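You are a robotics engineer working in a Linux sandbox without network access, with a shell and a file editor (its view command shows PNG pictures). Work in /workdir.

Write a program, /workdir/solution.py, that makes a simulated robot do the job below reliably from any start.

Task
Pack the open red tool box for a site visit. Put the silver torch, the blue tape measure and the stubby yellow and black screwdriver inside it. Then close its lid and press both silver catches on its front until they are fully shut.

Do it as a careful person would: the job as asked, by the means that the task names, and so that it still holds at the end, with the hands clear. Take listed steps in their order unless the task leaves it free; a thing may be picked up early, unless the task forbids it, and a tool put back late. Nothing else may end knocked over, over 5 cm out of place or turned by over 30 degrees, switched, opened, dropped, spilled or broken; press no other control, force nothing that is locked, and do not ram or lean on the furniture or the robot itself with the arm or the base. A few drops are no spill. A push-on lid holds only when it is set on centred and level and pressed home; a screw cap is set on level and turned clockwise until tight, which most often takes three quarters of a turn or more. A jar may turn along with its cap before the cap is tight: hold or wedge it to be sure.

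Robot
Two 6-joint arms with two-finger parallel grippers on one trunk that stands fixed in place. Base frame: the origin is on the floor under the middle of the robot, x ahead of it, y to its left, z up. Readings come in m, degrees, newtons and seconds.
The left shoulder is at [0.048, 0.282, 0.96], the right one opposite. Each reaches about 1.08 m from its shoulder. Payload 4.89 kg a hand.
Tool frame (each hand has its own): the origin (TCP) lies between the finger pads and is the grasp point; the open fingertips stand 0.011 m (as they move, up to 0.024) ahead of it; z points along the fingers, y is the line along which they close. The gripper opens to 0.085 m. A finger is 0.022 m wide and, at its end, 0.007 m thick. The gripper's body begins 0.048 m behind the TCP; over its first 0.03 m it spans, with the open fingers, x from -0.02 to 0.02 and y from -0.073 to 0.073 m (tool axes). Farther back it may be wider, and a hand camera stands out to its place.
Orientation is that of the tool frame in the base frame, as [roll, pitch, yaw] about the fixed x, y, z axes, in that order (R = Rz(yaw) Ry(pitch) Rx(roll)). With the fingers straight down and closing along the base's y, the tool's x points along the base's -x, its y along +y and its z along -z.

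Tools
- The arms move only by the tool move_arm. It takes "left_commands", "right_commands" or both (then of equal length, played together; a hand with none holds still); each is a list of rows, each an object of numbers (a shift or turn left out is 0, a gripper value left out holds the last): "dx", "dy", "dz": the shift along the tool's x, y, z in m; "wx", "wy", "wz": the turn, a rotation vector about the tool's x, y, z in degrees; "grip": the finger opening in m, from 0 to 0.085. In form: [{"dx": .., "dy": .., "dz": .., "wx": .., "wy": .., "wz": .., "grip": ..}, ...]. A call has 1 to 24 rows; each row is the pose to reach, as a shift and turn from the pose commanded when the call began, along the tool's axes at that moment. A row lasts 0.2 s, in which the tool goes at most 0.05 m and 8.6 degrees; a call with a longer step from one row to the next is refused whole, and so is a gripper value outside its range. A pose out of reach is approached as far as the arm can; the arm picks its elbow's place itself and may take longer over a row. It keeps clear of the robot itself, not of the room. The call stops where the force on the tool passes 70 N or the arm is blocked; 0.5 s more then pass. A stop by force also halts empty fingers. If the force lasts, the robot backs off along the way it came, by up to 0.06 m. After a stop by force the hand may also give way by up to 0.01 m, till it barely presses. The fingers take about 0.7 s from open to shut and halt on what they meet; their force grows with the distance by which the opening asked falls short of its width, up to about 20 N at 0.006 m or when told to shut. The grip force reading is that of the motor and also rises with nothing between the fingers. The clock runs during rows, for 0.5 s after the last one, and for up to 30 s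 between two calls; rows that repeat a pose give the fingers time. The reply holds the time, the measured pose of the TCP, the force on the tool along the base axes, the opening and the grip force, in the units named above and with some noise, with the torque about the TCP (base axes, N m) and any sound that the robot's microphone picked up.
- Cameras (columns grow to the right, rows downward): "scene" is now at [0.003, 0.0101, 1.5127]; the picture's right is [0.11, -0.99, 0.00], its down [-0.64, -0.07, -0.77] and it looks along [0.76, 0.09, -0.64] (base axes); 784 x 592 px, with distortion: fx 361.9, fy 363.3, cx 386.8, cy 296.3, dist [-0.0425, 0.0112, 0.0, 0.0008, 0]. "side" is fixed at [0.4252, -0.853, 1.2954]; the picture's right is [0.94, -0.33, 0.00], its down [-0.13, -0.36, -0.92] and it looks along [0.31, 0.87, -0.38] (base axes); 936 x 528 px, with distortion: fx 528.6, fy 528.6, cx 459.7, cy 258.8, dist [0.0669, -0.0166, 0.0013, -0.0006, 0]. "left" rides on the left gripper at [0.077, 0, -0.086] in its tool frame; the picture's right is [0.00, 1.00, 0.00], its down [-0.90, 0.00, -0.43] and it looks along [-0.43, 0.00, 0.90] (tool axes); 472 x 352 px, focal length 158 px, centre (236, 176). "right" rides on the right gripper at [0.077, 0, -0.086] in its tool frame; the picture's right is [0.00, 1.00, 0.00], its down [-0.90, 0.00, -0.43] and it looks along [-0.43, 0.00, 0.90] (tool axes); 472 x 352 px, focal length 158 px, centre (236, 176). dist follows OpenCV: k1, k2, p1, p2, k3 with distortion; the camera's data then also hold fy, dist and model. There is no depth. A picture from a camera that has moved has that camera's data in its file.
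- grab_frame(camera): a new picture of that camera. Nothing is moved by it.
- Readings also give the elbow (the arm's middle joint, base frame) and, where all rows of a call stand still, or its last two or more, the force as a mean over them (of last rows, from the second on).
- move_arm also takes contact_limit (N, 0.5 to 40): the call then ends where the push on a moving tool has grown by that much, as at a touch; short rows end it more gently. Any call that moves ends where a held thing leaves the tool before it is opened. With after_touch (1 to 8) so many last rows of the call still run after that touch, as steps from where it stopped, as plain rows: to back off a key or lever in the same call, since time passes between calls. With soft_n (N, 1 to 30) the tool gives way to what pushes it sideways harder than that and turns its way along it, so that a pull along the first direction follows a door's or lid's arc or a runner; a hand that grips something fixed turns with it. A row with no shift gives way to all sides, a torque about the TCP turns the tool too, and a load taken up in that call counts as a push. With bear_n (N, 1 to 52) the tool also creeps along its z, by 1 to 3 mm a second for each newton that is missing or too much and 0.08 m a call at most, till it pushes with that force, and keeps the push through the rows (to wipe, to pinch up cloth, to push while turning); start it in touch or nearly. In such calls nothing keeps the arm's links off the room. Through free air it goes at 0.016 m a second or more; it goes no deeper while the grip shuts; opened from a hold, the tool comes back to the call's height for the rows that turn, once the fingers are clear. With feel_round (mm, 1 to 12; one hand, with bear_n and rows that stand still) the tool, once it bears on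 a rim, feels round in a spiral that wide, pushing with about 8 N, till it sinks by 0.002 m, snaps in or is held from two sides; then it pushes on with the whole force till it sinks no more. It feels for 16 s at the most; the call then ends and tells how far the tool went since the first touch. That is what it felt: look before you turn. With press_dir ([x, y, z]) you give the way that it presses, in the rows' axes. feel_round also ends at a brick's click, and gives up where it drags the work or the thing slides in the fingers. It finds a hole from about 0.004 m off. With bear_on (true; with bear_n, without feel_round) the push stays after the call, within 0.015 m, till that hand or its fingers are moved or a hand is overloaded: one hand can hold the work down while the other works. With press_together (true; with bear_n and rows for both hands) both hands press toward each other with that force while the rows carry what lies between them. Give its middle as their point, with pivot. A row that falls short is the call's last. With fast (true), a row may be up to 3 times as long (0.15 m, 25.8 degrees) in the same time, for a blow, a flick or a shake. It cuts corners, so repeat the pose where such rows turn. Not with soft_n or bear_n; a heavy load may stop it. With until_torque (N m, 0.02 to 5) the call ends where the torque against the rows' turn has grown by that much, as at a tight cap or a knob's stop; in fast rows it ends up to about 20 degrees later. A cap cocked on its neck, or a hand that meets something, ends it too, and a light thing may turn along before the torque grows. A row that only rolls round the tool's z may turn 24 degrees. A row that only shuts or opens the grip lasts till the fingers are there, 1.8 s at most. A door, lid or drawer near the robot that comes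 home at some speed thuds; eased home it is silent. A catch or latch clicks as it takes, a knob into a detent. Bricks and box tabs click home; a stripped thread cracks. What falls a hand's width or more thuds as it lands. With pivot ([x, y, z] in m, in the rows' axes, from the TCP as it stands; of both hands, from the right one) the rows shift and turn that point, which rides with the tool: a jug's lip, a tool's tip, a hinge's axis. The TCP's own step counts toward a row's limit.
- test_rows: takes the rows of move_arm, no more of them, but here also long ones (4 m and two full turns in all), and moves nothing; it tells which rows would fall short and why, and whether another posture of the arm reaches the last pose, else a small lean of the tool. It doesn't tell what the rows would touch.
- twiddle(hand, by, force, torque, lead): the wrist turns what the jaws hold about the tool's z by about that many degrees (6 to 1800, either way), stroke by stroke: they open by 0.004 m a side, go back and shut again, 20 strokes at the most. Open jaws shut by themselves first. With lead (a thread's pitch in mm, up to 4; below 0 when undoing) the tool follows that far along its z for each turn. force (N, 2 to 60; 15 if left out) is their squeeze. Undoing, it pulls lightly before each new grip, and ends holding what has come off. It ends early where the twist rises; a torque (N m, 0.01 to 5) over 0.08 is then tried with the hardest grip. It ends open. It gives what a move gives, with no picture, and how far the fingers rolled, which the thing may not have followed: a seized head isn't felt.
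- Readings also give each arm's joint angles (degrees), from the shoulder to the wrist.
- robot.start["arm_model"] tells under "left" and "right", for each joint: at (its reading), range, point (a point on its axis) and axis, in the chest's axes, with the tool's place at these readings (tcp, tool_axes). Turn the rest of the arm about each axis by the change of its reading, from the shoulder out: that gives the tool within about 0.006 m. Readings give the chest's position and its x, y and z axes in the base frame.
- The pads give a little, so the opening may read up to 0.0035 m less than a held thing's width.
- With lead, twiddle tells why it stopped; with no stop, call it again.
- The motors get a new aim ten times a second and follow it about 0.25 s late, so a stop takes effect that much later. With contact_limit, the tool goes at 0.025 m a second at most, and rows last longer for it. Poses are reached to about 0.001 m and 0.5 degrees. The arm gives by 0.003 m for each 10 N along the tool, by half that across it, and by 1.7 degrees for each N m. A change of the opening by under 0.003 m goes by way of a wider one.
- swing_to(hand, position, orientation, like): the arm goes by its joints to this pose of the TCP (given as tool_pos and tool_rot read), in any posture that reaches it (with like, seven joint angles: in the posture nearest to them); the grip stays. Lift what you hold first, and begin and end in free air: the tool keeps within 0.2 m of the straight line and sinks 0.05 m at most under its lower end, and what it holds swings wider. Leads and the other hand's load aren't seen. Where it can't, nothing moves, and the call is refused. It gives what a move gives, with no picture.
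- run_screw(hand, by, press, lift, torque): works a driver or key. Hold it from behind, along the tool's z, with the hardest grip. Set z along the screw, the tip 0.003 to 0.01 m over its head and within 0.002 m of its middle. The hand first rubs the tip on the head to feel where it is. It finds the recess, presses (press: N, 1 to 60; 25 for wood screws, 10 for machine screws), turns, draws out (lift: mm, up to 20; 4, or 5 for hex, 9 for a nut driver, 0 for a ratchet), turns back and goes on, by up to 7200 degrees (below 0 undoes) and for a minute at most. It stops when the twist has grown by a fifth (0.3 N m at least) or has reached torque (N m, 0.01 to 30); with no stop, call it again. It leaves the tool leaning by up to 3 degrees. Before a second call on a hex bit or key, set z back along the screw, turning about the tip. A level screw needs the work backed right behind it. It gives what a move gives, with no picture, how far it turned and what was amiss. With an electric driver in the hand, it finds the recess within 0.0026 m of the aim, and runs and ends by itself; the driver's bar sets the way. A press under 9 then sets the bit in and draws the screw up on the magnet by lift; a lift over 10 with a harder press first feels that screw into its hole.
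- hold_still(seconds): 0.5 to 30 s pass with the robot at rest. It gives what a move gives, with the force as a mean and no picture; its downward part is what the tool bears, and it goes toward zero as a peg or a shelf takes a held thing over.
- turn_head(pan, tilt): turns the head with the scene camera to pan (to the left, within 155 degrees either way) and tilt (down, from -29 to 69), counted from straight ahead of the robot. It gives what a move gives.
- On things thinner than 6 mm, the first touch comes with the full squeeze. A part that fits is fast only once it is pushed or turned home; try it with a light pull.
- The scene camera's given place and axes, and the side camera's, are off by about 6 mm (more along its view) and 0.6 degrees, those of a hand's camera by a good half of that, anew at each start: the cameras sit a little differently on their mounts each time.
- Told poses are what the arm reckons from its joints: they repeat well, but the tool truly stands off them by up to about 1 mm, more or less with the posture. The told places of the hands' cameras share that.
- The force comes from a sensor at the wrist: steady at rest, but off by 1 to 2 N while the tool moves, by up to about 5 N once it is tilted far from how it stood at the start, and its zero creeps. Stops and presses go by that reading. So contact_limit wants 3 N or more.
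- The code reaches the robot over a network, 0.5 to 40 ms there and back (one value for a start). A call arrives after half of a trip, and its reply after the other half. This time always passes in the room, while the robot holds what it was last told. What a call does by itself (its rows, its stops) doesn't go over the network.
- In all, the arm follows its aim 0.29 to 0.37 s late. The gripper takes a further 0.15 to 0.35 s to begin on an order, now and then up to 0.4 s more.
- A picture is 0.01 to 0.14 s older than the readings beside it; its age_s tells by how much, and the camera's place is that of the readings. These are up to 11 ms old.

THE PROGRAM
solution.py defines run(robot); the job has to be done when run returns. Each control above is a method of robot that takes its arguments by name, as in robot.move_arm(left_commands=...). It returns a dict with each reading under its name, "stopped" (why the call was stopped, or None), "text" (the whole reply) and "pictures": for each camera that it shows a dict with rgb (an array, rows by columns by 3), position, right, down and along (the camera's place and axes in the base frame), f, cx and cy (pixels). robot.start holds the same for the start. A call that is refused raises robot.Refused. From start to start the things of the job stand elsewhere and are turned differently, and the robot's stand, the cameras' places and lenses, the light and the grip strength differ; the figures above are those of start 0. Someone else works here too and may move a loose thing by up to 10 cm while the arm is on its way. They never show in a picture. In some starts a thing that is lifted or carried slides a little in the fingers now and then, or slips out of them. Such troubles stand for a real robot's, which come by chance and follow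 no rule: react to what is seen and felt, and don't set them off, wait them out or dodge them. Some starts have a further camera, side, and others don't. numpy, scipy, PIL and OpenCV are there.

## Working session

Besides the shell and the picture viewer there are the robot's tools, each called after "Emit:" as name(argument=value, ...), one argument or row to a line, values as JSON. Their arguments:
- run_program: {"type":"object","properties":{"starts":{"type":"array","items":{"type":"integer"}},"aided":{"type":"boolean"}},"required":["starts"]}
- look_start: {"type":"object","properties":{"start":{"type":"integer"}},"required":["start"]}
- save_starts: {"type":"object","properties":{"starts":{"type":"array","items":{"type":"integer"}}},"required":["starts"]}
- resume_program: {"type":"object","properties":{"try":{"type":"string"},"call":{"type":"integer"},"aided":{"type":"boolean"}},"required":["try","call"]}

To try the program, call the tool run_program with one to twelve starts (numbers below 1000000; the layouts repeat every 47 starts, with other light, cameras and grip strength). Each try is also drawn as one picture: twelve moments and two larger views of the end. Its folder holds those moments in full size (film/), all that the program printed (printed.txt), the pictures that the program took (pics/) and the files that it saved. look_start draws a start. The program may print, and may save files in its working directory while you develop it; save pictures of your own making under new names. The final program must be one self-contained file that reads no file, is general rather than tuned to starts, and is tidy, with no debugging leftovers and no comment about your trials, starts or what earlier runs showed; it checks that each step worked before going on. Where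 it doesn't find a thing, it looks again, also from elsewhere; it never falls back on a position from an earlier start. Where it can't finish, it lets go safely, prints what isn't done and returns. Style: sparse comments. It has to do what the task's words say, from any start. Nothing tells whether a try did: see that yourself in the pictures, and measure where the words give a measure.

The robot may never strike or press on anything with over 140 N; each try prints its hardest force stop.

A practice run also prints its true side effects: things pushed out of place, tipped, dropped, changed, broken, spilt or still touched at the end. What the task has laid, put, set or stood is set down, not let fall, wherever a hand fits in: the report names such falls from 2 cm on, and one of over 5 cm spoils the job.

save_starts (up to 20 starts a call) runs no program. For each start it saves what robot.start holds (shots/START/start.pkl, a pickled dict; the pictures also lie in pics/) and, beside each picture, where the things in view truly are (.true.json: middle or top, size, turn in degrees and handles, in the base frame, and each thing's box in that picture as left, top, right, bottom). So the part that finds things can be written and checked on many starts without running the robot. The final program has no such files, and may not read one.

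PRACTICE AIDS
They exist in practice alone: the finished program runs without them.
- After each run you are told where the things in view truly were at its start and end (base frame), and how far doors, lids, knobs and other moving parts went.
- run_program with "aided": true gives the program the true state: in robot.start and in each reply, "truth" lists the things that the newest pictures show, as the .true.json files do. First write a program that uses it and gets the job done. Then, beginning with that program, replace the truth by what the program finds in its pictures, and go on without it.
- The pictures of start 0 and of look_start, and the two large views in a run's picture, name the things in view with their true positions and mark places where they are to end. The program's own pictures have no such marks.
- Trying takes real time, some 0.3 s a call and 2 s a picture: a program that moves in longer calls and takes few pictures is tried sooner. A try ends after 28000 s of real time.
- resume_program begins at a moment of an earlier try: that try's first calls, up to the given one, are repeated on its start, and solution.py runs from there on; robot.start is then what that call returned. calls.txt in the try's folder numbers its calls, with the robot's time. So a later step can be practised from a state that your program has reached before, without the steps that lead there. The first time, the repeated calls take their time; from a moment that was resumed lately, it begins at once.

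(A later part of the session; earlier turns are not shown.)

```bash
cd /workdir && cat src/f_job.py
```

```text
# ---------------------------------------------------------------- the job

Choice = namedtuple("Choice", "cost plan arm")


class Job:
    def __init__(self, robot):
        self.robot = robot
        self.arms = [Arm(robot, "left"), Arm(robot, "right")]
        self.mounts = Mounts()
        self.rng = np.random.default_rng(0)
        self.box = None
        self.edge = None
        self.things = {}
        self.clutter = np.zeros((0, 3))
        self.doubtful_blocks = []
        self.packed = set()
        self.slipped = set()
        self.shut_catches = set()

    def other(self, arm):
        return self.arms[arm is self.arms[0]]

    def unpacked(self):
        return [name for name in SHAPES if name not in self.packed]

    def not_done(self):
        left = [f"pack the {name}" for name in self.unpacked()]
        left += ["close the lid"] * (self.box is None or self.box.lid > 0)
        return left + [f"shut catch {i + 1}" for i, y in enumerate(ToolBox.CATCHES) if y not in self.shut_catches]

    # Moving about

    def thing_blocks(self, without=()):
        return [block for name, thing in self.things.items() if name not in without for block in thing.blocks()]

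    def room(self, arm, without=(), give=0, **parts):
        idle = self.other(arm)
        blocks = [Block(*idle.links(idle.rest)[:2], (-0.08, -0.08, -0.32), (0.11, 0.08, 0.025))]
        blocks += self.thing_blocks(without) + self.doubtful_blocks + (self.box.solids(**parts) if self.box else [])
        return Room(blocks, self.clutter, give)

    def move(self, arm, posture):
        arm.travel(arm.route(arm.posture, posture, arm.hand(), self.room(arm), self.rng))

    def park(self, arm):
        if np.abs(arm.posture - arm.rest).max() > 3:
            self.move(arm, arm.rest)

    def reach(self, arm, pose):
        self.park(self.other(arm))
        self.move(arm, arm.solve(*pose)[0])

    def choice(self, planner):
        return min((Choice(*planner(arm), arm) for arm in self.arms), key=lambda choice: choice.cost)

    def best_plan(self, what, planner):
        cost, plan, arm = self.choice(planner)
        if cost >= Arm.BARRED:
            raise Trouble(f"found no safe way to {what}")
        return arm, plan

    # Looking

    def view(self, camera):
        picture = self.robot.grab_frame(camera=camera)["pictures"][camera]
        return View(camera, picture, self.mounts, np.vstack([arm.body() for arm in self.arms]))

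    def sights(self, views):
        return [Colours(view, self.box) for view in views]

    def wide_views(self):
        for arm in self.arms:
            self.park(arm)
        return [self.view(camera) for camera in CAMERAS]

    def close_views(self, target):
        arm, poses = self.best_plan("look there", lambda arm: plan_vantage(arm, self.room(arm), target, self.rng))
        self.reach(arm, poses[0])
        if arm.gap < 0.08:
            arm.grip(0.085)
        views = [self.view(arm.side)]
        for pose in poses[1:]:
            arm.go(*pose, settle=1)
            views.append(self.view(arm.side))
        return views

    def find_box(self, views):
        """Brings the box's pose up to date. True if it has moved."""
        before = self.box
        lid, facing = (before.lid, before.pose[2]) if before else (ToolBox.LID_OPEN, 0)
        value, box = search_box(views, lid, facing)
        if value < 0.4 or (before and red_match(views)(before) > value - 0.1):
            box = before
        if box is None:
            raise Trouble("the tool box is not in sight")
        self.box = fit_box(views, box, self.mounts) or box
        for name in self.packed:
            shape, spot, yaw = self.things[name]
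            turned = self.box.pose[2] - before.pose[2]
            self.things[name] = Thing(shape, self.box.to_world(before.to_local(spot)), yaw + turned)
        return before is None or np.abs((self.box.pose - before.pose) / (0.008, 0.008, 2.5)).max() > 1

    def check_box(self, arm):
        if self.find_box([self.view("scene"), self.view(arm.side)]):
            raise BoxMoved("the tool box has moved")

    def look_at(self, target):
        """Takes in what lies round the target from close by. Gives the names of the things seen there."""
        views = self.close_views(target)
        self.find_box(views + [self.view("scene")])
        sights, raised, seen = self.sights(views), raised_points(views), set()
        for name in SHAPES if self.box.lid else ():
            known_elsewhere = name in self.things and np.abs(self.things[name].spot - target)[:2].max() > 0.2
            needed = 1.5 * SURE if known_elsewhere else SURE
            fits = find_things(sights, SHAPES[name], target[:2] - 0.2, target[:2] + 0.2)
            found = [thing for value, thing in with_perched(fits, sights, raised)
                     if value > needed and (self.box.holds(thing.spot) or thing.stands_out(raised))]
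            if found and (name not in self.packed or self.box.holds(found[0].spot)):
                self.things[name] = found[0]
                seen.add(name)
        elsewhere = np.linalg.norm(self.clutter[:, :2] - target[:2], axis=1) > 0.1
        points = np.vstack([self.clutter[elsewhere], raised])
        points = points[Room(self.box.red_parts() + self.box.solids() + self.thing_blocks()).distance(points) > 0.02]
        points = np.unique(points, axis=0)
        self.clutter = points[cKDTree(points).query_ball_point(points, 0.02, return_length=True) >= 12]
        return seen

    def survey(self, attempt=0):
        """Notes the likeliest place of each thing not yet known, and gives all likely spots."""
        if attempt:
            self.robot.turn_head(pan=(0, 30, -30)[attempt % 3], tilt=45)
        views = self.wide_views()
        self.find_box(views)
        self.edge = self.edge or bench_edge(views[0])
        sights, spots = self.sights(views), {}
        for name in self.unpacked():
            found = [fit for some in (sights, sights[:1])
                     for fit in find_things(some, SHAPES[name], (self.edge, -0.7), (1, 0.7))]
            spots[name] = [thing.spot for value, thing in found if value > SURE / 2]
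            if found and found[0][0] > SURE:
                self.things.setdefault(name, found[0][1])
        return spots

    def leads(self, name):
        if name in self.things:
            yield self.things.pop(name).spot
        spots = self.survey()[name]
        self.things.pop(name, None)
        yield from spots
        yield self.box.origin
        for x, y in grid((self.edge + 0.1, self.edge + 0.33), (0, 0.28, -0.28, 0.55, -0.55)):
            yield np.array([x, y, BENCH])

    def seek(self, name):
        tried = []
        for spot in self.leads(name):
            if any(np.linalg.norm(spot - other) < 0.08 for other in tried[1:]):
                continue
            tried.append(spot)
            try:
                if name in self.look_at(spot):
                    seen_at = self.things[name].spot
                    if np.linalg.norm(seen_at - spot) < 0.06 or name in self.look_at(seen_at):
                        return self.things[name]
                    del self.things[name]
            except Trouble as trouble:
                print(trouble)
        raise Trouble(f"the {name} is nowhere to be seen")

    # Packing

    def transfer_options(self, thing, play, without, give):
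        """Into the box if that is easy; else also to a spot on the bench, to be taken up afresh."""
        site = site_in_box(self.box, thing.shape)
        rooms = {arm: self.room(arm, without, give) for arm in self.arms}
        nearer, farther = sorted(self.arms, key=lambda arm: np.linalg.norm(arm.base - thing.spot))
        for arm in (nearer, farther):
            cost, plan = plan_transfer(arm, thing, site, rooms[arm], self.rng, play)
            yield cost, arm, plan
            if cost < 7:
                return
        bare = bare_bench(self.sights(self.wide_views()), self.edge)
        for taker in (farther, nearer):
            halfway = site_on_bench(taker, thing.shape, rooms[taker], bare)
            first, plan = plan_transfer(nearer, thing, halfway, rooms[nearer], self.rng, play)
            second, _ = plan_transfer(taker, plan.placed, site, rooms[taker], self.rng, play)
            yield first + second + 5, nearer, plan
            if first >= Arm.BARRED or second < Arm.BARRED:
                return

    def choose_transfer(self, thing, bold):
        """If bold, the fingers may brush against what lies next to the thing."""
        name = thing.shape.name
        brushing = [(0.016, self.unpacked(), give) for give in (0.008, 0.016) if bold]
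        for terms in [(0.028, [name], 0), (0.016, [name], 0)] + brushing:
            cost, arm, plan = min(self.transfer_options(thing, *terms), key=lambda option: option[0])
            if cost < Arm.BARRED:
                return arm, plan
        raise Trouble(f"found no safe way to move the {name}")

    def glance(self, arm, shapes, spot, spread):
        """The thing that the hand's camera now shows near the spot, or None."""
        found = find_things(self.sights([self.view(arm.side)]), shapes, spot[:2] - spread, spot[:2] + spread, spot[2])
        return found[0][1] if found and found[0][0] > 0.75 * SURE else None

    def pick_up(self, arm, thing, plan, bold):
        name = thing.shape.name
        arm.grip(plan.gap)
        self.reach(arm, plan.above)
        now = self.glance(arm, [thing.shape], thing.spot, 0.03)
        shift = (now.hold() - thing.hold()) @ turn(UP, thing.yaw) if now else np.ones(3)
        if not bold and (abs(shift[0]) > 0.02 or abs(shift[1]) > 0.009 or abs(sin(now.yaw - thing.yaw)) > 0.3):
            raise Trouble(f"the {name} has moved")
        if not arm.venture([plan.grasp], step=0.005, contact_limit=6):
            raise Trouble(f"the fingers met something above the {name}")
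        arm.grip(0)
        if abs(arm.gap - thing.shape.width) > 0.008:
            arm.grip(plan.gap)
            arm.go(*plan.above)
            raise Trouble(f"the grip missed the {name}")
        arm.load = plan.load

    def set_down(self, arm, over, place):
        tcp, axes = place
        rise = (over[0] - tcp) / (over[0] - tcp)[2]
        if arm.holding and arm.go(tcp + 0.025 * rise, axes, step=0.01, contact_limit=7):
            arm.go(tcp - 0.01 * rise, axes, step=0.0025, contact_limit=5)
        if arm.holding and 0.008 < arm.pose[0][2] - tcp[2] < 0.06:
            arm.go(tcp, axes, step=0.0025, contact_limit=8)
        if not arm.holding or arm.pose[0][2] - tcp[2] > 0.035:
            arm.go(*over, step=0.02)
            raise Trouble("the load did not reach its place")
        arm.release()
        arm.go(*over, step=0.03, settle=1)

    def let_go(self, arm):
        """Lowers what the hand still holds till it rests on something, and opens."""
        tcp, axes = arm.pose
        if arm.holding:
            arm.go(tcp + (BENCH + 0.015 - tcp[2]) * UP, axes, step=0.005, contact_limit=5)
            arm.release()
            arm.go(tcp, axes)
        arm.load = NO_BALLS

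    def transfer(self, thing, bold):
        name = thing.shape.name
        arm, plan = self.choose_transfer(thing, bold)

        def way(start, goal):
            balls = np.vstack([hand_balls(thing.shape.width), plan.load])
            room = self.room(arm, [name])
            return arm.route(arm.solve(*start)[0], arm.solve(*goal)[0], balls, room, self.rng, self.edge + 0.06)
        outward = way(plan.above, plan.over)
        self.pick_up(arm, thing, plan, bold)
        try:
            if not arm.go(*plan.above, step=0.02) or not arm.holding:
                raise Trouble(f"the {name} did not come up")
            arm.travel(outward, 0.03)
            self.check_box(arm)
            self.set_down(arm, plan.over, plan.place)
        except Trouble:
            arm.grip(0)
            if not arm.holding:
                self.slipped.add(name)
                raise Trouble(f"the {name} slipped out of the fingers") from None
            arm.travel(way(arm.pose, plan.above), 0.03)
            self.set_down(arm, plan.above, plan.grasp)
            raise
        finally:
            self.let_go(arm)
            self.things[name] = thing._replace(spot=np.append(arm.pose[0][:2], BENCH))
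        self.things[name] = self.glance(arm, SHAPES[name], plan.placed.spot, 0.06) or plan.placed

    def pack(self):
        """What has slipped into the box is laid in its proper place too, if the hand can get at it."""
        setbacks = dict.fromkeys(SHAPES, 0)
        while self.unpacked():
            name = min(self.unpacked(), key=lambda name: setbacks[name] // 2)
            if setbacks[name] >= 8:
                raise Trouble(f"gave up on the {name}")
            try:
                thing = self.seek(name)
                inside = self.box.holds(thing.spot)
                if not inside or name in self.slipped:
                    self.slipped.discard(name)
                    thing = thing._replace(spot=thing.spot + inside * ToolBox.SHEET * UP)
                    self.transfer(thing, bold=setbacks[name] >= 3)
                if self.box.holds(self.things[name].spot):
                    self.packed.add(name)
                setbacks[name] += 0.4
            except Trouble as trouble:
                print(trouble)
                setbacks[name] += 1 if name in self.things else 4

    def check_contents(self):
        """Strikes from the packed things those that turn up outside the box."""
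        seen = self.look_at(self.box.origin)
        for name in SHAPES:
            if name not in seen:
                laid = self.things[name]
                self.packed.remove(name)
                try:
                    self.seek(name)
                except Trouble:
                    print(f"the {name} was set down in the box, but can't be seen there")
                    self.things[name] = laid
                if self.box.holds(self.things[name].spot):
                    self.packed.add(name)

    # Closing

    def close_lid(self, attempt):
        if attempt:
            self.look_at(self.box.origin)
        arm, plan = self.best_plan("close the lid",
                                   lambda arm: plan_lid(arm, self.box, self.room(arm, lid=False), self.rng))
        arm.grip(plan.gap + 0.02)
        self.reach(arm, plan.ready)
        self.check_box(arm)
        if not arm.venture(plan.swing[:1], step=0.005, contact_limit=5):
            raise Trouble("the fingers met the lid")
        arm.grip(plan.gap)
        if not arm.venture(plan.swing[1:]):
            arm.go(*plan.ready)
            raise Trouble("the lid did not swing freely")
        arm.follow(plan.land, contact_limit=6)
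        arm.go(*plan.leave, step=0.01)
        shut = ToolBox(self.box.pose, 0)
        self.doubtful_blocks = shut.lid_solids()
        self.box = max((shut, self.box), key=red_match(self.wide_views()))
        self.doubtful_blocks = []
        if self.box.lid:
            raise Trouble("the lid is still open")

    def raise_catch(self, arm, plan):
        arm.grip(PINCH_OPEN)
        self.reach(arm, plan.ready)
        self.check_box(arm)
        if not arm.venture(plan.arc[:1], step=0.005, contact_limit=5):
            raise Trouble("the fingers met something above the catch")
        # Shutting slowly with a yielding wrist centres the hand on the lever.
        arm.send([{"grip": float(gap)} for gap in np.linspace(PINCH_OPEN, plan.gap, 8)[1:].repeat(2)], soft_n=2)
        shift = (arm.pose[0] - plan.arc[0][0]) @ self.box.axes[:, 1] * self.box.axes[:, 1]
        arm.follow([(tcp + shift, axes) for tcp, axes in plan.arc[1:]], step=0.004, contact_limit=12)
        arm.grip(PINCH_OPEN)
        arm.go(*plan.ready, step=0.02)

    def press_catch(self, arm, plan, depth):
        arm.grip(0)
        self.reach(arm, plan.ready)
        self.check_box(arm)
        if arm.venture(plan.lift, step=0.005, contact_limit=5):
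            arm.go(plan.home[0] - depth * self.box.axes[:, 0], plan.home[1], step=0.001, contact_limit=6)
            arm.follow(plan.leave, step=0.02)

    def shut_catch(self, y, attempt):
        """Where the fingers have no room under the lever, it is first raised from above."""
        self.look_at(self.box.to_world((0.17, y, 0.03)))

        def choose(planner, *more):
            return self.choice(lambda arm: planner(arm, self.box, y, self.room(arm, skip_catch=y), self.rng, *more))
        side, handicap = ((0, 0), (0, 30), (50, 0), (-50, 0))[attempt]
        press = choose(plan_press, ToolBox.CATCH_OPEN, side)
        pinch, higher = choose(plan_pinch), choose(plan_press, RAISED + 6, side)
        raise_first = pinch.cost + higher.cost + 2 < min(press.cost + handicap, Arm.BARRED)
        if press.cost >= Arm.BARRED and not raise_first:
            raise Trouble("found no safe way to shut a catch")
        for arm in self.arms:
            arm.heard = ""
        if raise_first:
            self.raise_catch(pinch.arm, pinch.plan)
            press = higher
        self.press_catch(press.arm, press.plan, 0.003 + 0.002 * attempt)
        if not any("click" in arm.heard for arm in self.arms):
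            raise Trouble("the catch did not click")
        self.shut_catches.add(y)

    def persist(self, step, *arguments):
        setbacks = 0
        while setbacks < 4:
            try:
                step(*arguments, int(setbacks))
                return True
            except Trouble as trouble:
                print(trouble)
                setbacks += 0.3 if isinstance(trouble, BoxMoved) else 1
        return False

    def do(self):
        if not self.persist(self.survey):
            return
        self.pack()
        self.check_contents()
        self.pack()
        if self.persist(self.close_lid):
            for y in ToolBox.CATCHES:
                self.persist(self.shut_catch, y)


def run(robot):
    job = Job(robot)
    for step in (job.do, *(functools.partial(job.park, arm) for arm in job.arms)):
        try:
            step()
        except (Trouble, robot.Refused) as trouble:
            print(trouble)
    print("Not done: " + ", ".join(job.not_done()) if job.not_done() else "Done.")
```

```bash
cd /workdir && cat src/a_geom.py src/b_boxvis.py
```

```text
"""Packs the torch, tape measure and screwdriver into the tool box, shuts its lid and both catches."""
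import functools
import itertools
import math
from collections import namedtuple

import cv2
import numpy as np
from scipy.sparse.csgraph import dijkstra
from scipy.spatial import cKDTree
from scipy.spatial.transform import Rotation

AHEAD, LEFT, UP = np.eye(3)
FINGERS_DOWN = np.diag([-1.0, 1.0, -1.0])
BENCH = 0.71


class Trouble(Exception):
    """A step did not go as planned."""


class BoxMoved(Trouble):
    """The plan no longer fits where the box stands."""


# ---------------------------------------------------------------- geometry

def sin(degrees):
    return np.sin(np.radians(degrees))


def cos(degrees):
    return np.cos(np.radians(degrees))


def unit(v):
    v = np.asarray(v, float)
    return v / np.maximum(np.linalg.norm(v, axis=-1, keepdims=True), 1e-12)


def turn(axis, degrees):
    cross = np.cross(np.eye(3), axis)
    degrees = np.asarray(degrees)[..., None, None]
    return np.eye(3) + sin(degrees) * cross + (1 - cos(degrees)) * (cross @ cross)


def frame(z, y):
    """Axes with the given z and with y as near as may be to the given one."""
    z = unit(z)
    y = unit(y - z * np.sum(y * z, axis=-1, keepdims=True))
    return np.stack([np.cross(y, z), y, z], -1)


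def apply(axes, v):
    return np.einsum("...ij,...j->...i", axes, v)


def grid(*ranges):
    return np.array(list(itertools.product(*ranges)), float)


class Block(namedtuple("Block", "origin axes low high")):
    """A cuboid from low to high in the frame given by origin and axes."""

    def corners(self):
        return grid(*zip(self.low, self.high)) @ self.axes.T + self.origin

    def distance(self, points):
        local = (points - self.origin) @ self.axes
        out = np.maximum(np.maximum(self.low - local, local - self.high), 0)
        return np.sqrt(np.einsum("...i,...i", out, out))


class ToolBox:
    """The box's own frame lies under its middle, with x toward the catches."""
    HALF = np.array([0.1, 0.2])
    RIM = 0.135
    SHEET = 0.004
    HINGE = np.array([-0.103, 0, 0.135])
    LID_OPEN = 105
    # Parts of the lid, from its hinge.
    SLAB = (0.004, -0.2, 0.001), (0.203, 0.2, 0.0245)
    TAB = (0.203, -0.035, 0.012), (0.221, 0.035, 0.020)
    HANDLE = (0.095, -0.068, 0.023), (0.111, 0.068, 0.066)
    CATCHES = (0.12, -0.12)
    CATCH_OPEN = 70
    CATCH_FACE = 0.116
    LEVER_END = (0.003, 0, 0.046)
    THUMB_TAB = (0.024, 0, 0.05)

    def __init__(self, pose, lid=LID_OPEN):
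        self.pose, self.lid = np.array(pose, float), lid
        self.origin = np.array([pose[0], pose[1], BENCH])
        self.axes = turn(UP, pose[2])

    def to_world(self, points):
        return np.asarray(points) @ self.axes.T + self.origin

    def to_local(self, points):
        return (points - self.origin) @ self.axes

    def holds(self, point):
        return bool(np.all(np.abs(self.to_local(point)[:2]) < self.HALF))

    def lid_frame(self, angle):
        return self.to_world(self.HINGE), self.axes @ turn(LEFT, -angle)

    def on_catch(self, y, angle, point):
        """Where a point of a catch, given from its pivot when shut, lies in the box's frame."""
        return np.array([0.109, y, 0.1]) + turn(LEFT, angle) @ point

    def part(self, low, high):
        return Block(self.origin, self.axes, low, high)

    def red_parts(self):
        return [self.part((*-self.HALF, 0), (*self.HALF, self.RIM)), Block(*self.lid_frame(self.lid), *self.SLAB)]

    def walls(self):
        (x, y), t, z = self.HALF, self.SHEET, self.RIM
        return [self.part((-x, -y, 0), (t - x, y, z)), self.part((x - t, -y, 0), (x, y, z)),
                self.part((-x, -y, 0), (x, t - y, z)), self.part((-x, y - t, 0), (x, y, z))]

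    def catch(self, y):
        return self.part((0.1, y - 0.02, 0.09), (0.166, y + 0.02, 0.126 if self.lid else 0.155))

    def lid_solids(self):
        keepers = [((0.203, y - 0.018, 0.004), (0.216, y + 0.018, 0.012)) for y in self.CATCHES]
        return [Block(*self.lid_frame(self.lid), *p) for p in (self.SLAB, self.TAB, self.HANDLE, *keepers)]

    def solids(self, lid=True, skip_catch=None):
        catches = [self.catch(y) for y in self.CATCHES if y != skip_catch]
        return self.walls() + catches + (self.lid_solids() if lid else [])


# ---------------------------------------------------------------- cameras and the box in their pictures

CAMERAS = ("scene", "left", "right")
ROUND = 1.05 * unit(grid(*[(-1, 0, 1)] * 3))


def fill_hull(image, pixels, value=1):
    cv2.fillConvexPoly(image, cv2.convexHull((pixels * 16).astype(np.int32)), value, shift=4)


class Mounts:
    """How each camera sits off its told place (m) and axes (degrees), as learnt from the box's outline."""

    def __init__(self):
        self.slot = {name: slice(6 * i, 6 * i + 6) for i, name in enumerate(CAMERAS)}
        spread = [[0.005, 0.005, 0.01] + [0.6] * 3 if name == "scene" else [0.002] * 3 + [0.25] * 3 for name in CAMERAS]
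        self.error = np.zeros(6 * len(CAMERAS))
        self.trust = np.diag(np.ravel(spread) ** -2)
        self.drift = np.diag(np.ravel(spread) / 30) ** 2


class View:
    def __init__(self, name, picture, mounts, robot_balls=()):
        self.name, self.picture, self.mounts = name, picture, mounts
        self.rgb = np.asarray(picture["rgb"], np.float32)
        self.told_axes = np.column_stack([picture[k] for k in ("right", "down", "along")])
        self.size = np.array(self.rgb.shape[1::-1])
        self.focal = np.array([picture["f"], picture.get("fy", picture["f"])])
        self.centre = np.array([picture["cx"], picture["cy"]]) - 0.5
        r, g, b = cv2.split(cv2.GaussianBlur(self.rgb, (0, 0), 0.7))
        self.redness = r - g - np.maximum(g - b, 0)
        self.red = (self.redness > 0.22 * (r + g + 20)).astype(np.float32)
        self.open = 1 - self.cover(ball[:3] + ball[3] * ROUND for ball in robot_balls)
        self.not_red = (1 - self.red) * self.open * (np.maximum(r, np.maximum(g, b)) > 50)

    def place(self, error=None):
        e = (self.mounts.error if error is None else error)[self.mounts.slot[self.name]]
        tilt = Rotation.from_rotvec(e[3:], degrees=True).as_matrix()
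        return self.picture["position"] + self.told_axes @ e[:3], self.told_axes @ tilt

    def project(self, points, error=None):
        """Pixels of the points; those far out of view land far outside the picture."""
        eye, axes = self.place(error)
        local = (points - eye) @ axes
        xy = local[..., :2] / np.maximum(local[..., 2:], 1e-3)
        if self.picture.get("dist") is not None:
            k1, k2, p1, p2, k3 = self.picture["dist"]
            x, y = np.moveaxis(np.clip(xy, -1.6, 1.6), -1, 0)
            r = np.minimum(x * x + y * y, 2.5)
            skew = np.stack([2 * p1 * x * y + p2 * (r + 2 * x * x), p1 * (r + 2 * y * y) + 2 * p2 * x * y], -1)
            xy = xy * (1 + r * (k1 + r * (k2 + r * k3)))[..., None] + skew
        return np.clip(self.centre + self.focal * xy, -2e4, 2e4)

    def cover(self, bodies):
        """A mask of the convex bodies, each given by its corners, that lie before the camera."""
        eye, axes = self.place()
        mask = np.zeros(self.rgb.shape[:2], np.uint8)
        for corners in bodies:
            corners = corners[(corners - eye) @ axes[:, 2] > 0.015]
            if len(corners) > 2:
                fill_hull(mask, self.project(corners))
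        return mask.astype(np.float32)

    def on_level(self, pixels, z):
        """Where the pixels' rays meet the height z, leaving lens distortion aside."""
        eye, axes = self.place()
        rays = (pixels - self.centre) / self.focal @ axes[:, :2].T + axes[:, 2]
        return eye + rays * ((z - eye[2]) / np.minimum(rays[..., 2], -1e-3))[..., None]


def sample(image, pixels, outside=0.0):
    """The image's values at a 2-D array of pixels."""
    return cv2.remap(image, np.asarray(pixels, np.float32), None, cv2.INTER_LINEAR, borderValue=(outside,) * 3)


def red_match(views, shrink=3):
    """Gives a function that tells how well a box covers the red in the pictures, 1 at best."""
    votes = [cv2.resize(v.red - v.not_red, None, fx=1 / shrink, fy=1 / shrink, interpolation=cv2.INTER_AREA)
             for v in views]
    reds = [max(np.maximum(vote, 0).sum(), 100) for vote in votes]

    def match(box):
        corners = np.array([part.corners() for part in box.red_parts()])
        total = 0
        for view, vote, red in zip(views, votes, reds):
            cover = np.zeros(vote.shape, np.uint8)
            for pixels in (view.project(corners) + 0.5) / shrink - 0.5:
                fill_hull(cover, pixels)
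            total += vote[cover > 0].sum() / red
        return total / len(views)
    return match


def climb(score, start, steps, rounds):
    """Pattern search for the highest score, with steps halved each round."""
    best, value = np.array(start, float), score(start)
    for scale in 0.5 ** np.arange(rounds):
        moves = np.vstack([np.diag(steps), -np.diag(steps)]) * scale
        for _ in range(20):
            before = value
            for move in moves:
                trial = score(best + move)
                if trial > value:
                    best, value = best + move, trial
            if value == before:
                break
    return value, best


def search_box(views, lid, facing):
    """How well the box matches at best, and where, tried at every heading on each picture's largest red patch.

    A shut box looks alike from front and back, so it is taken to face about the given way.
    """
    match = red_match(views)
    starts = []
    for view in views:
        count, _, stats, middles = cv2.connectedComponentsWithStats(view.red.astype(np.uint8))
        if count > 1:
            starts.append(view.on_level(middles[1 + np.argmax(stats[1:, cv2.CC_STAT_AREA])], BENCH + ToolBox.RIM)[:2])
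    if not starts:
        return 0, None

    def score(pose):
        return match(ToolBox(pose, lid))
    yaws = range(0, 360, 30) if lid else facing + np.arange(-60, 61, 30)
    rough = [climb(score, max(((*xy, yaw) for xy in starts), key=score), (0.03, 0.03, 8), 1) for yaw in yaws]
    rough.sort(key=lambda found: -found[0])
    value, pose = max((climb(score, p, (0.012, 0.012, 4), 3) for _, p in rough[:3]), key=lambda found: found[0])
    return value, ToolBox(pose, lid)


def outline(box, eye):
    """Points on the box's rounded outline as seen from eye, with their outward normals."""
    points, normals = [], []
    for part in box.red_parts():
        ends = np.array([part.low, part.high])
        local_eye = (eye - part.origin) @ part.axes
        for k, a, b in itertools.product(range(3), (0, 1), (0, 1)):
            across = [(k + 1) % 3, (k + 2) % 3]
            radius = 0.007 if k == 2 else 0.002
            out = np.array([2 * a - 1, 2 * b - 1])
            along = np.arange(ends[0, k] + 0.015, ends[1, k] - 0.012, 0.01)
            p = np.zeros((len(along), 3))
            p[:, k], p[:, across] = along, ends[[a, b], across] - radius * out
            n = unit(np.cross(np.eye(3)[k], p - local_eye))
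            n *= np.sign(n[:, across] @ out)[:, None]
            shown = np.all(n[:, across] * out > 0, axis=1)
            points.append((p + radius * n)[shown] @ part.axes.T + part.origin)
            normals.append(n[shown] @ part.axes.T)
    return np.vstack(points), np.vstack(normals)


def red_edges(view, box, reach, error=None):
    """Outline points in the box's frame, the pixels where red ends beside them, and the normals there."""
    points, normals = outline(box, view.place()[0])
    pixels = view.project(points, error)
    across = unit(view.project(points + 0.001 * normals, error) - pixels)
    offsets = np.arange(-reach - 3, reach + 3.1, 0.5)
    line = pixels[:, None] + offsets[:, None] * across[:, None]
    red, level, not_red = (sample(image, line) for image in (view.red, view.redness, view.not_red))
    fall = np.pad(level[:, :-2] - level[:, 2:], ((0, 0), (1, 1)))
    at = 6 + np.argmax((fall[:, 6:-6] * red[:, :-12] * (1 - red[:, 12:])), axis=1)
    rows = np.arange(len(at))
    near = at[:, None] + np.arange(-3, 4)
    weight = np.maximum(fall[rows[:, None], near], 1e-6)
    shift = (weight * offsets[near]).sum(1) / weight.sum(1) + 0.35
    good = ((red[rows, at - 6] > 0.9) & (not_red[rows, at + 6] > 0.9) & (fall[rows, at] > 6)
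            & np.all((line > 1) & (line < view.size - 2), axis=(1, 2)))
    return box.to_local(points[good]), (pixels + shift[:, None] * across)[good], across[good]


def fit_outline(views, box, mounts, reaches):
    """Fits the box's pose and the mounts to edges ever nearer its outline. Gives the misses, the fit and its weight."""
    state = np.concatenate([box.pose, mounts.error])
    prior, trust = state.copy(), np.zeros((len(state), len(state)))
    trust[:3, :3], trust[3:, 3:] = np.diag(np.array([0.01, 0.01, 3.0]) ** -2), mounts.trust
    for reach in reaches:
        edges = [red_edges(view, ToolBox(state[:3], box.lid), reach, state[3:]) for view in views]

        def misfits(s):
            placed = ToolBox(s[:3])
            return [((view.project(placed.to_world(p), s[3:]) - seen) * n).sum(1)
                    for view, (p, seen, n) in zip(views, edges)]
        miss = np.concatenate(misfits(state))
        slope = np.column_stack([(np.concatenate(misfits(state + d)) - miss) / 1e-5 for d in np.eye(len(state)) * 1e-5])
        step = np.zeros(len(state))
        for tolerance in reach * np.array([0.6, 0.4, 0.3, 0.2, 0.2]):
            weight = 0.3 / (1 + ((miss + slope @ step) / tolerance) ** 2)
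            total = slope.T * weight @ slope + trust
            step = np.linalg.solve(total, trust @ (prior - state) - slope.T @ (weight * miss))
        state = state + step
    return np.abs(np.concatenate(misfits(state))), state, total


def fit_box(views, box, mounts):
    """The box as its outline shows it, or None if the pictures don't agree on that. Improves the mounts too."""
    fits = [fit_outline(views, box, mounts, reaches) for reaches in ((7, 4, 3), (20, 12, 7, 4, 3))]
    miss, state, trust = max(fits, key=lambda fit: np.sum(1 / (1 + fit[0] ** 2)))
    if np.sum(miss < 1.7) < max(40, 0.55 * len(miss)):
        return None
    mounts.error, mounts.trust = state[3:], np.linalg.inv(np.linalg.inv(trust)[3:, 3:] + mounts.drift)
    return ToolBox(state[:3], box.lid)
```

```bash
cd /workdir && cat src/c_things.py src/c2_bench.py
```

```text
# ---------------------------------------------------------------- the loose things

def round_part(z, *profile):
    """Corners of a body that is round about x, from pairs of x and radius."""
    return np.array([(x, r * cos(a), z + r * sin(a)) for x, r in profile for a in range(0, 360, 30)])


def reel(near, far, radius):
    return round_part(0.034, (near, radius), (far, radius))[:, [1, 0, 2]]


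# In a thing's own frame x runs along it and z up from the bench.
# hold: where it is best gripped, with its height and width there; spare: two places it may shift to for want of room;
# roll, swivel: how far the hand may turn round x and z; balls: rows of x, y, z, radius that enclose it;
# parts: its colours (None for any), each with the corners of a convex body.
Shape = namedtuple("Shape", "name height hold spare width roll swivel balls parts")
TORCH = Shape("torch", 0.035, (0, 0, 0.018), [(-0.05, 0, 0.016), (0.012, 0, 0.018)], 0.029, 28, 0,
              [(x * end, 0, z, r) for end in (-1, 1)
               for x, z, r in ((0.012, 0.017, 0.018), (0.037, 0.02, 0.022), (0.066, 0.022, 0.026))],
              [("silver", round_part(0.018, (-0.083, 0.013), (0.025, 0.014))),
               ("silver", round_part(0.022, (0.025, 0.014), (0.045, 0.021), (0.083, 0.021)))])
TAPE = Shape("tape measure", 0.067, (0, 0, 0.04), [(-0.005, 0, 0.058), (0.005, 0, 0.058)], 0.032, 8, 0,
             [(x, 0, z, 0.026) for x in (-0.017, 0.017) for z in (0.02, 0.047)],
             [("dark", np.vstack([reel(-0.016, 0.016, 0.033), grid((-0.03, 0.03), (-0.014, 0.014), [0.002])])),
              ("blue", reel(-0.018, -0.016, 0.022)), ("blue", reel(0.016, 0.018, 0.022)),
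              ("blue", np.array([(x, y, z) for x, z in ((0.013, 0.066), (0.028, 0.056)) for y in (-0.008, 0.008)]))])
TAPE_FLAT = Shape("tape measure", 0.036, (0, 0, 0.018), [(-0.003, 0, 0.026), (0.003, 0, 0.026)], 0.067, 8, 90,
                  [(x, y, 0.02, 0.026) for x in (-0.017, 0.017) for y in (-0.014, 0.014)],
                  [(colour, corners[:, [0, 2, 1]] + (0, -0.034, 0.018)) for colour, corners in TAPE.parts]
                  + [(None, grid((-0.01, 0.01), (-0.021, 0.021), [0.039]))])
DRIVER = Shape("screwdriver", 0.033, (-0.023, 0, 0.0165), [(-0.033, 0, 0.0165), (-0.004, 0, 0.0165)], 0.035, 28, 0,
               [(-0.031, 0, 0.017, 0.02), (-0.012, 0, 0.017, 0.02), (0.018, 0, 0.017, 0.008), (0.041, 0, 0.017, 0.008)],
               [("yellow", round_part(0.017, (-0.047, 0.009), (-0.043, 0.015), (-0.038, 0.017))),
                ("dark", round_part(0.017, (-0.038, 0.017), (-0.024, 0.017), (-0.007, 0.013))),
                ("yellow", round_part(0.016, (-0.007, 0.013), (0.004, 0.013))),
                ("dark", round_part(0.013, (0.025, 0.003), (0.045, 0.003)))])
SHAPES = {TORCH.name: [TORCH], TAPE.name: [TAPE, TAPE_FLAT], DRIVER.name: [DRIVER]}
SURE = 0.33


class Thing(namedtuple("Thing", "shape spot yaw")):
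    def blocks(self):
        return [Block(self.spot, turn(UP, self.yaw), corners.min(0), corners.max(0)) for _, corners in self.shape.parts]

    def hold(self):
        return self.spot + turn(UP, self.yaw) @ self.shape.hold

    def perch(self, raised):
        """How much higher its top is than if it lay where it is thought to."""
        tops = raised[np.linalg.norm((raised - self.hold())[:, :2], axis=1) < 0.016, 2]
        return np.percentile(tops, 75) - self.spot[2] - self.shape.height if len(tops) > 10 else 0

    def stands_out(self, raised):
        """Whether raised points were found all along it and near its top."""
        local = (raised - self.spot) @ turn(UP, self.yaw)
        balls = np.array([ball for ball in self.shape.balls if ball[3] > 0.01])
        inside = np.linalg.norm(local[:, None] - balls[:, :3], axis=2) < balls[:, 3]
        return np.mean(inside.sum(0) > 5) > 0.7 and np.sum(local[inside.any(1), 2] > self.shape.height - 0.019) > 25


def plan_view(low, high, cell, z):
    """A grid of points at height z; rows run along x and columns along y."""
    x, y = np.meshgrid(np.arange(low[0], high[0], cell), np.arange(low[1], high[1], cell), indexing="ij")
    return np.stack([x, y, np.full(x.shape, z)], -1)


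def disc(radius):
    return cv2.getStructuringElement(cv2.MORPH_ELLIPSE, (2 * round(radius) + 1,) * 2)


def blur(image, sigma):
    return cv2.GaussianBlur(image, (0, 0), sigma)


def ramp(values, zero, one):
    return np.clip((values - zero) / (one - zero), 0, 1)


class Colours:
    """How far each pixel of a view shows each colour, and whether what lies low there is in sight."""

    def __init__(self, view, box):
        self.view = view
        rgb = blur(view.rgb, 0.6) + 1
        r, g, b = cv2.split(rgb)
        grey = ramp(b / g, 0.7, 0.85) * ramp(g / r, 0.55, 0.7) * ramp(r / b, 0.6, 0.75) * ramp(g, 30, 55) * view.open
        in_box = cv2.erode(view.cover([box.red_parts()[0].corners()]), disc(3))
        bench = cv2.erode(grey, disc(2)) * (1 - in_box) * (g / 150) ** 2
        centimetre = np.clip(0.01 * view.focal[0] / (view.place()[0][2] - BENCH), 5.5, 10)
        window = (round(12 * centimetre),) * 2
        level = cv2.blur(bench * g, window) / (cv2.blur(bench, window) + 1e-3)
        shine = blur(cv2.dilate(grey * ramp(g / (level + 1), 1.08, 1.25), disc(1.3 * centimetre)), 1)
        mean = (blur(g * grey, 0.3 * centimetre) + 0.1) / (blur(grey, 0.3 * centimetre) + 1e-3)
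        rough = blur(np.abs(np.log(g / mean)) * cv2.erode(grey, disc(1)), 0.2 * centimetre)
        steel = np.where(in_box > 0, ramp(g / r, 0.45, 0.7) * ramp(b / g, 0.7, 0.85) * ramp(g, 60, 100),
                         shine * ramp(rough, 0.018, 0.06))
        white = (np.tensordot(bench, rgb) + 150 * 2000) / (bench.sum() + 2000)
        r, g, b = cv2.split(rgb / white)
        blue = ramp((b - r) / (r + 0.3), 0.12, 0.35)
        dark = ramp(np.maximum(r, g), 0.75, 0.45) * ramp(b / r, 0.5, 0.7)
        lowest = (-np.inf, -np.inf, BENCH + 0.02)
        seen = view.open * (1 - view.cover(np.maximum(part.corners(), lowest) for part in box.solids()))
        self.maps = {"silver": seen * steel * (1 - blue), "blue": seen * blue, "seen": seen,
                     "bare": seen * grey * (1 - steel) * (1 - in_box) * ramp(g, 0.55, 0.7),
                     "dark": seen * (1 - view.red) * (1 - blue) * dark,
                     "yellow": seen * ramp(b / g, 0.8, 0.6) * ramp(g / r, 0.66, 0.8) * ramp(g, 0.3, 0.45)}

    def at(self, points):
        pixels = self.view.project(points)
        return {key: sample(image, pixels) for key, image in self.maps.items()}


def stencils(thing, eye, points, cell):
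    """For each of the thing's colours, masks of where a plan view from eye shows it and of what lies round that."""
    axes, corner = turn(UP, thing.yaw), points[0, 0]
    names = sorted({colour for colour, _ in thing.shape.parts if colour})
    parts = [(colour, corners @ axes.T + thing.spot - eye) for colour, corners in thing.shape.parts]
    labels = np.zeros(points.shape[:2], np.uint8)
    for colour, rays in sorted(parts, key=lambda part: -np.linalg.norm(part[1].max(0) + part[1].min(0))):
        flat = (eye + rays * (corner[2] - eye[2]) / rays[:, 2:] - corner)[:, 1::-1] / cell
        fill_hull(labels, flat, 1 + [*names, None].index(colour))
    near = (cv2.dilate(labels, disc(0.009 / cell)) > 0) & (labels <= len(names))
    return [(colour, np.float32(labels == i), np.float32(near & (labels != i))) for i, colour in enumerate(names, 1)]


def likeness(sums, areas):
    """Colour within the stencils less colour round them. sums: by colour, within or round, showing it or in sight."""
    sums = np.asarray(sums)
    shares = [(within[0] / np.maximum(within[1], 0.7 * area), around[0] / (around[1] + 1))
              for (within, around), area in zip(sums, areas)]
    return np.prod([np.maximum(a - b, 0) for a, b in shares], axis=0) ** (1 / len(areas))


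def fit_thing(sights, thing, cell=0.0015):
    """The best fit near the thing, with its likeness."""
    shape, level = thing.shape, thing.spot[2]
    reach = max(np.abs(corners).max() for _, corners in shape.parts) + 0.04
    points = plan_view(thing.hold() - reach, thing.hold() + reach, cell, level + shape.height / 2)
    plans = [(sight.view.place()[0], sight.at(points)) for sight in sights]

    def placed(pose):
        return Thing(shape, np.append(pose[:2] - (turn(UP, pose[2]) @ shape.hold)[:2], level), pose[2])

    def score(pose):
        sums = 0
        for eye, maps in plans:
            masks = stencils(placed(pose), eye, points, cell)
            sums += np.array([[[np.vdot(mask, maps[key]) for key in (colour, "seen")] for mask in pair]
                              for colour, *pair in masks])
        return likeness(sums, [within.sum() + 1 for _, within, _ in masks])
    flips = range(0, 360, 60 if shape.name == TAPE.name else 180)
    rough = [climb(score, (*thing.hold()[:2], thing.yaw + flip), (0.004, 0.004, 12), 2) for flip in flips]
    value, pose = climb(score, max(rough, key=lambda fit: fit[0])[1], (0.001, 0.001, 3), 2)
    return value, placed(pose)


def find_things(sights, shapes, low, high, level=BENCH, count=3, cell=0.004):
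    """The likeliest poses of the thing between the corners low and high, each with its likeness, best first."""
    found, border = [], 25
    eye = np.mean([sight.view.place()[0] for sight in sights], axis=0)
    slant = eye - np.append(np.add(low, high) / 2, level)
    for shape in shapes:
        points = plan_view(np.subtract(low, border * cell), np.add(high, border * cell), cell, level + shape.height / 2)
        each = [sight.at(points) for sight in sights]
        maps = {key: sum(one[key] for one in each) for key in each[0]}
        patch = points[:2 * border + 1, :2 * border + 1]
        middle = np.append(patch[border, border, :2], level)
        scores, yaws = [], range(0, 360, 15)
        for yaw in yaws:
            masks = stencils(Thing(shape, middle, yaw), middle + slant, patch, cell)
            sums = [[[cv2.matchTemplate(maps[key], mask, cv2.TM_CCORR) for key in (colour, "seen")] for mask in pair]
                    for colour, *pair in masks]
            scores.append(likeness(sums, [within.sum() + 1 for _, within, _ in masks]))
        scores = np.array(scores)
        for _ in range(count):
            k, i, j = np.unravel_index(scores.argmax(), scores.shape)
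            if scores[k, i, j] < 0.1:
                break
            scores[:, max(i - 12, 0):i + 13, max(j - 12, 0):j + 13] = 0
            found.append(fit_thing(sights, Thing(shape, np.append(points[i + border, j + border, :2], level), yaws[k])))
    return sorted(found, key=lambda fit: -fit[0])


def with_perched(fits, sights, raised):
    """Fits anew, at their own height, those that seem to lie on something."""
    lifts = [thing.perch(raised) for _, thing in fits]
    fits = [fit_thing(sights, thing._replace(spot=thing.spot + lift * UP)) if 0.012 < lift < 0.035 else (value, thing)
            for (value, thing), lift in zip(fits, lifts)]
    return sorted(fits, key=lambda fit: -fit[0])


# ---------------------------------------------------------------- the bench and what else stands on it

def bench_edge(view):
    """The x at which the light bench top begins."""
    points = plan_view((0.35, -0.7), (0.8, 0.7), 0.004, BENCH)
    level = np.percentile(sample(view.rgb, view.project(points))[..., 2], 60, axis=1)
    return points[8 + np.argmax(np.convolve(level, np.repeat((1, -1), 8), "valid")), 0, 0]


def stereo_points(view, others):
    """Where the view's textured pixels lie, found by laying the other pictures over it at height after height."""
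    def detail(v):
        fine = cv2.GaussianBlur(np.sqrt(v.rgb), (0, 0), 0.8)
        return np.clip(fine - cv2.GaussianBlur(fine, (0, 0), 2.5), -0.6, 0.6)

    def energy(image):
        return cv2.GaussianBlur(cv2.transform(image * image, np.ones((1, 3))), (9, 9), 2)

    heights = view.place()[0][2] - 1 / np.arange(0.8, 8, 0.06)
    corners = np.float32(view.centre + grid((-30, 30), (-70, -10)))
    mine, size = detail(view), view.size.tolist()
    texture = energy(mine)
    chosen = np.nonzero((texture > 0.03) & (view.open > 0))
    costs = np.zeros((len(heights), len(chosen[0])), np.float32)
    for other in others:
        theirs = detail(other) + 3 * (1 - other.open[..., None])
        for cost, z in zip(costs, heights):
            warp = cv2.getPerspectiveTransform(np.float32(other.project(view.on_level(corners, z))), corners)
            unlike = energy(cv2.warpPerspective(theirs, warp, size, borderValue=(3, 3, 3)) - mine)
            cost += np.minimum(unlike[chosen] / texture[chosen], 1)
    best, least = costs.argmin(0), costs.min(0)
    rival = np.where(np.abs(np.arange(len(heights))[:, None] - best) > 5, costs, np.inf).min(0)
    sure = (least < 1.15) & (rival > least + 0.5)
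    return view.on_level(np.column_stack(chosen[::-1])[sure], heights[best[sure]])


def raised_points(views, cell=0.006):
    """Points that two of the pictures agree to stand above the bench."""
    clouds = [stereo_points(view, [v for v in views if v is not view]) for view in views]
    eye = views[0].place()[0]
    clouds = [c[(c[:, 2] > BENCH + 0.014) & (np.linalg.norm(c - eye, axis=1) < 0.55)] for c in clouds]
    points = np.vstack([a[cKDTree(b).query(a, k=[8], distance_upper_bound=0.006)[0][:, 0] < 1]
                        for a, b in itertools.permutations(clouds, 2)])
    return np.unique(np.round(points / cell), axis=0) * cell


def bare_bench(sights, edge, cell=0.004):
    """Gives a function that tells how far points lie inside the bench that some view shows bare."""
    low = np.array([edge + 0.015, -0.55])
    points = plan_view(low, (1.05, 0.55), cell, BENCH)
    bare = cv2.medianBlur(np.uint8(np.max([sight.at(points)["bare"] for sight in sights], axis=0) > 0.5), 5)
    depth = cell * cv2.distanceTransform(np.pad(bare[1:-1, 1:-1], 1), cv2.DIST_L2, 5)
    return lambda spots: sample(depth, (spots[..., :2] - low)[..., ::-1] / cell)
```

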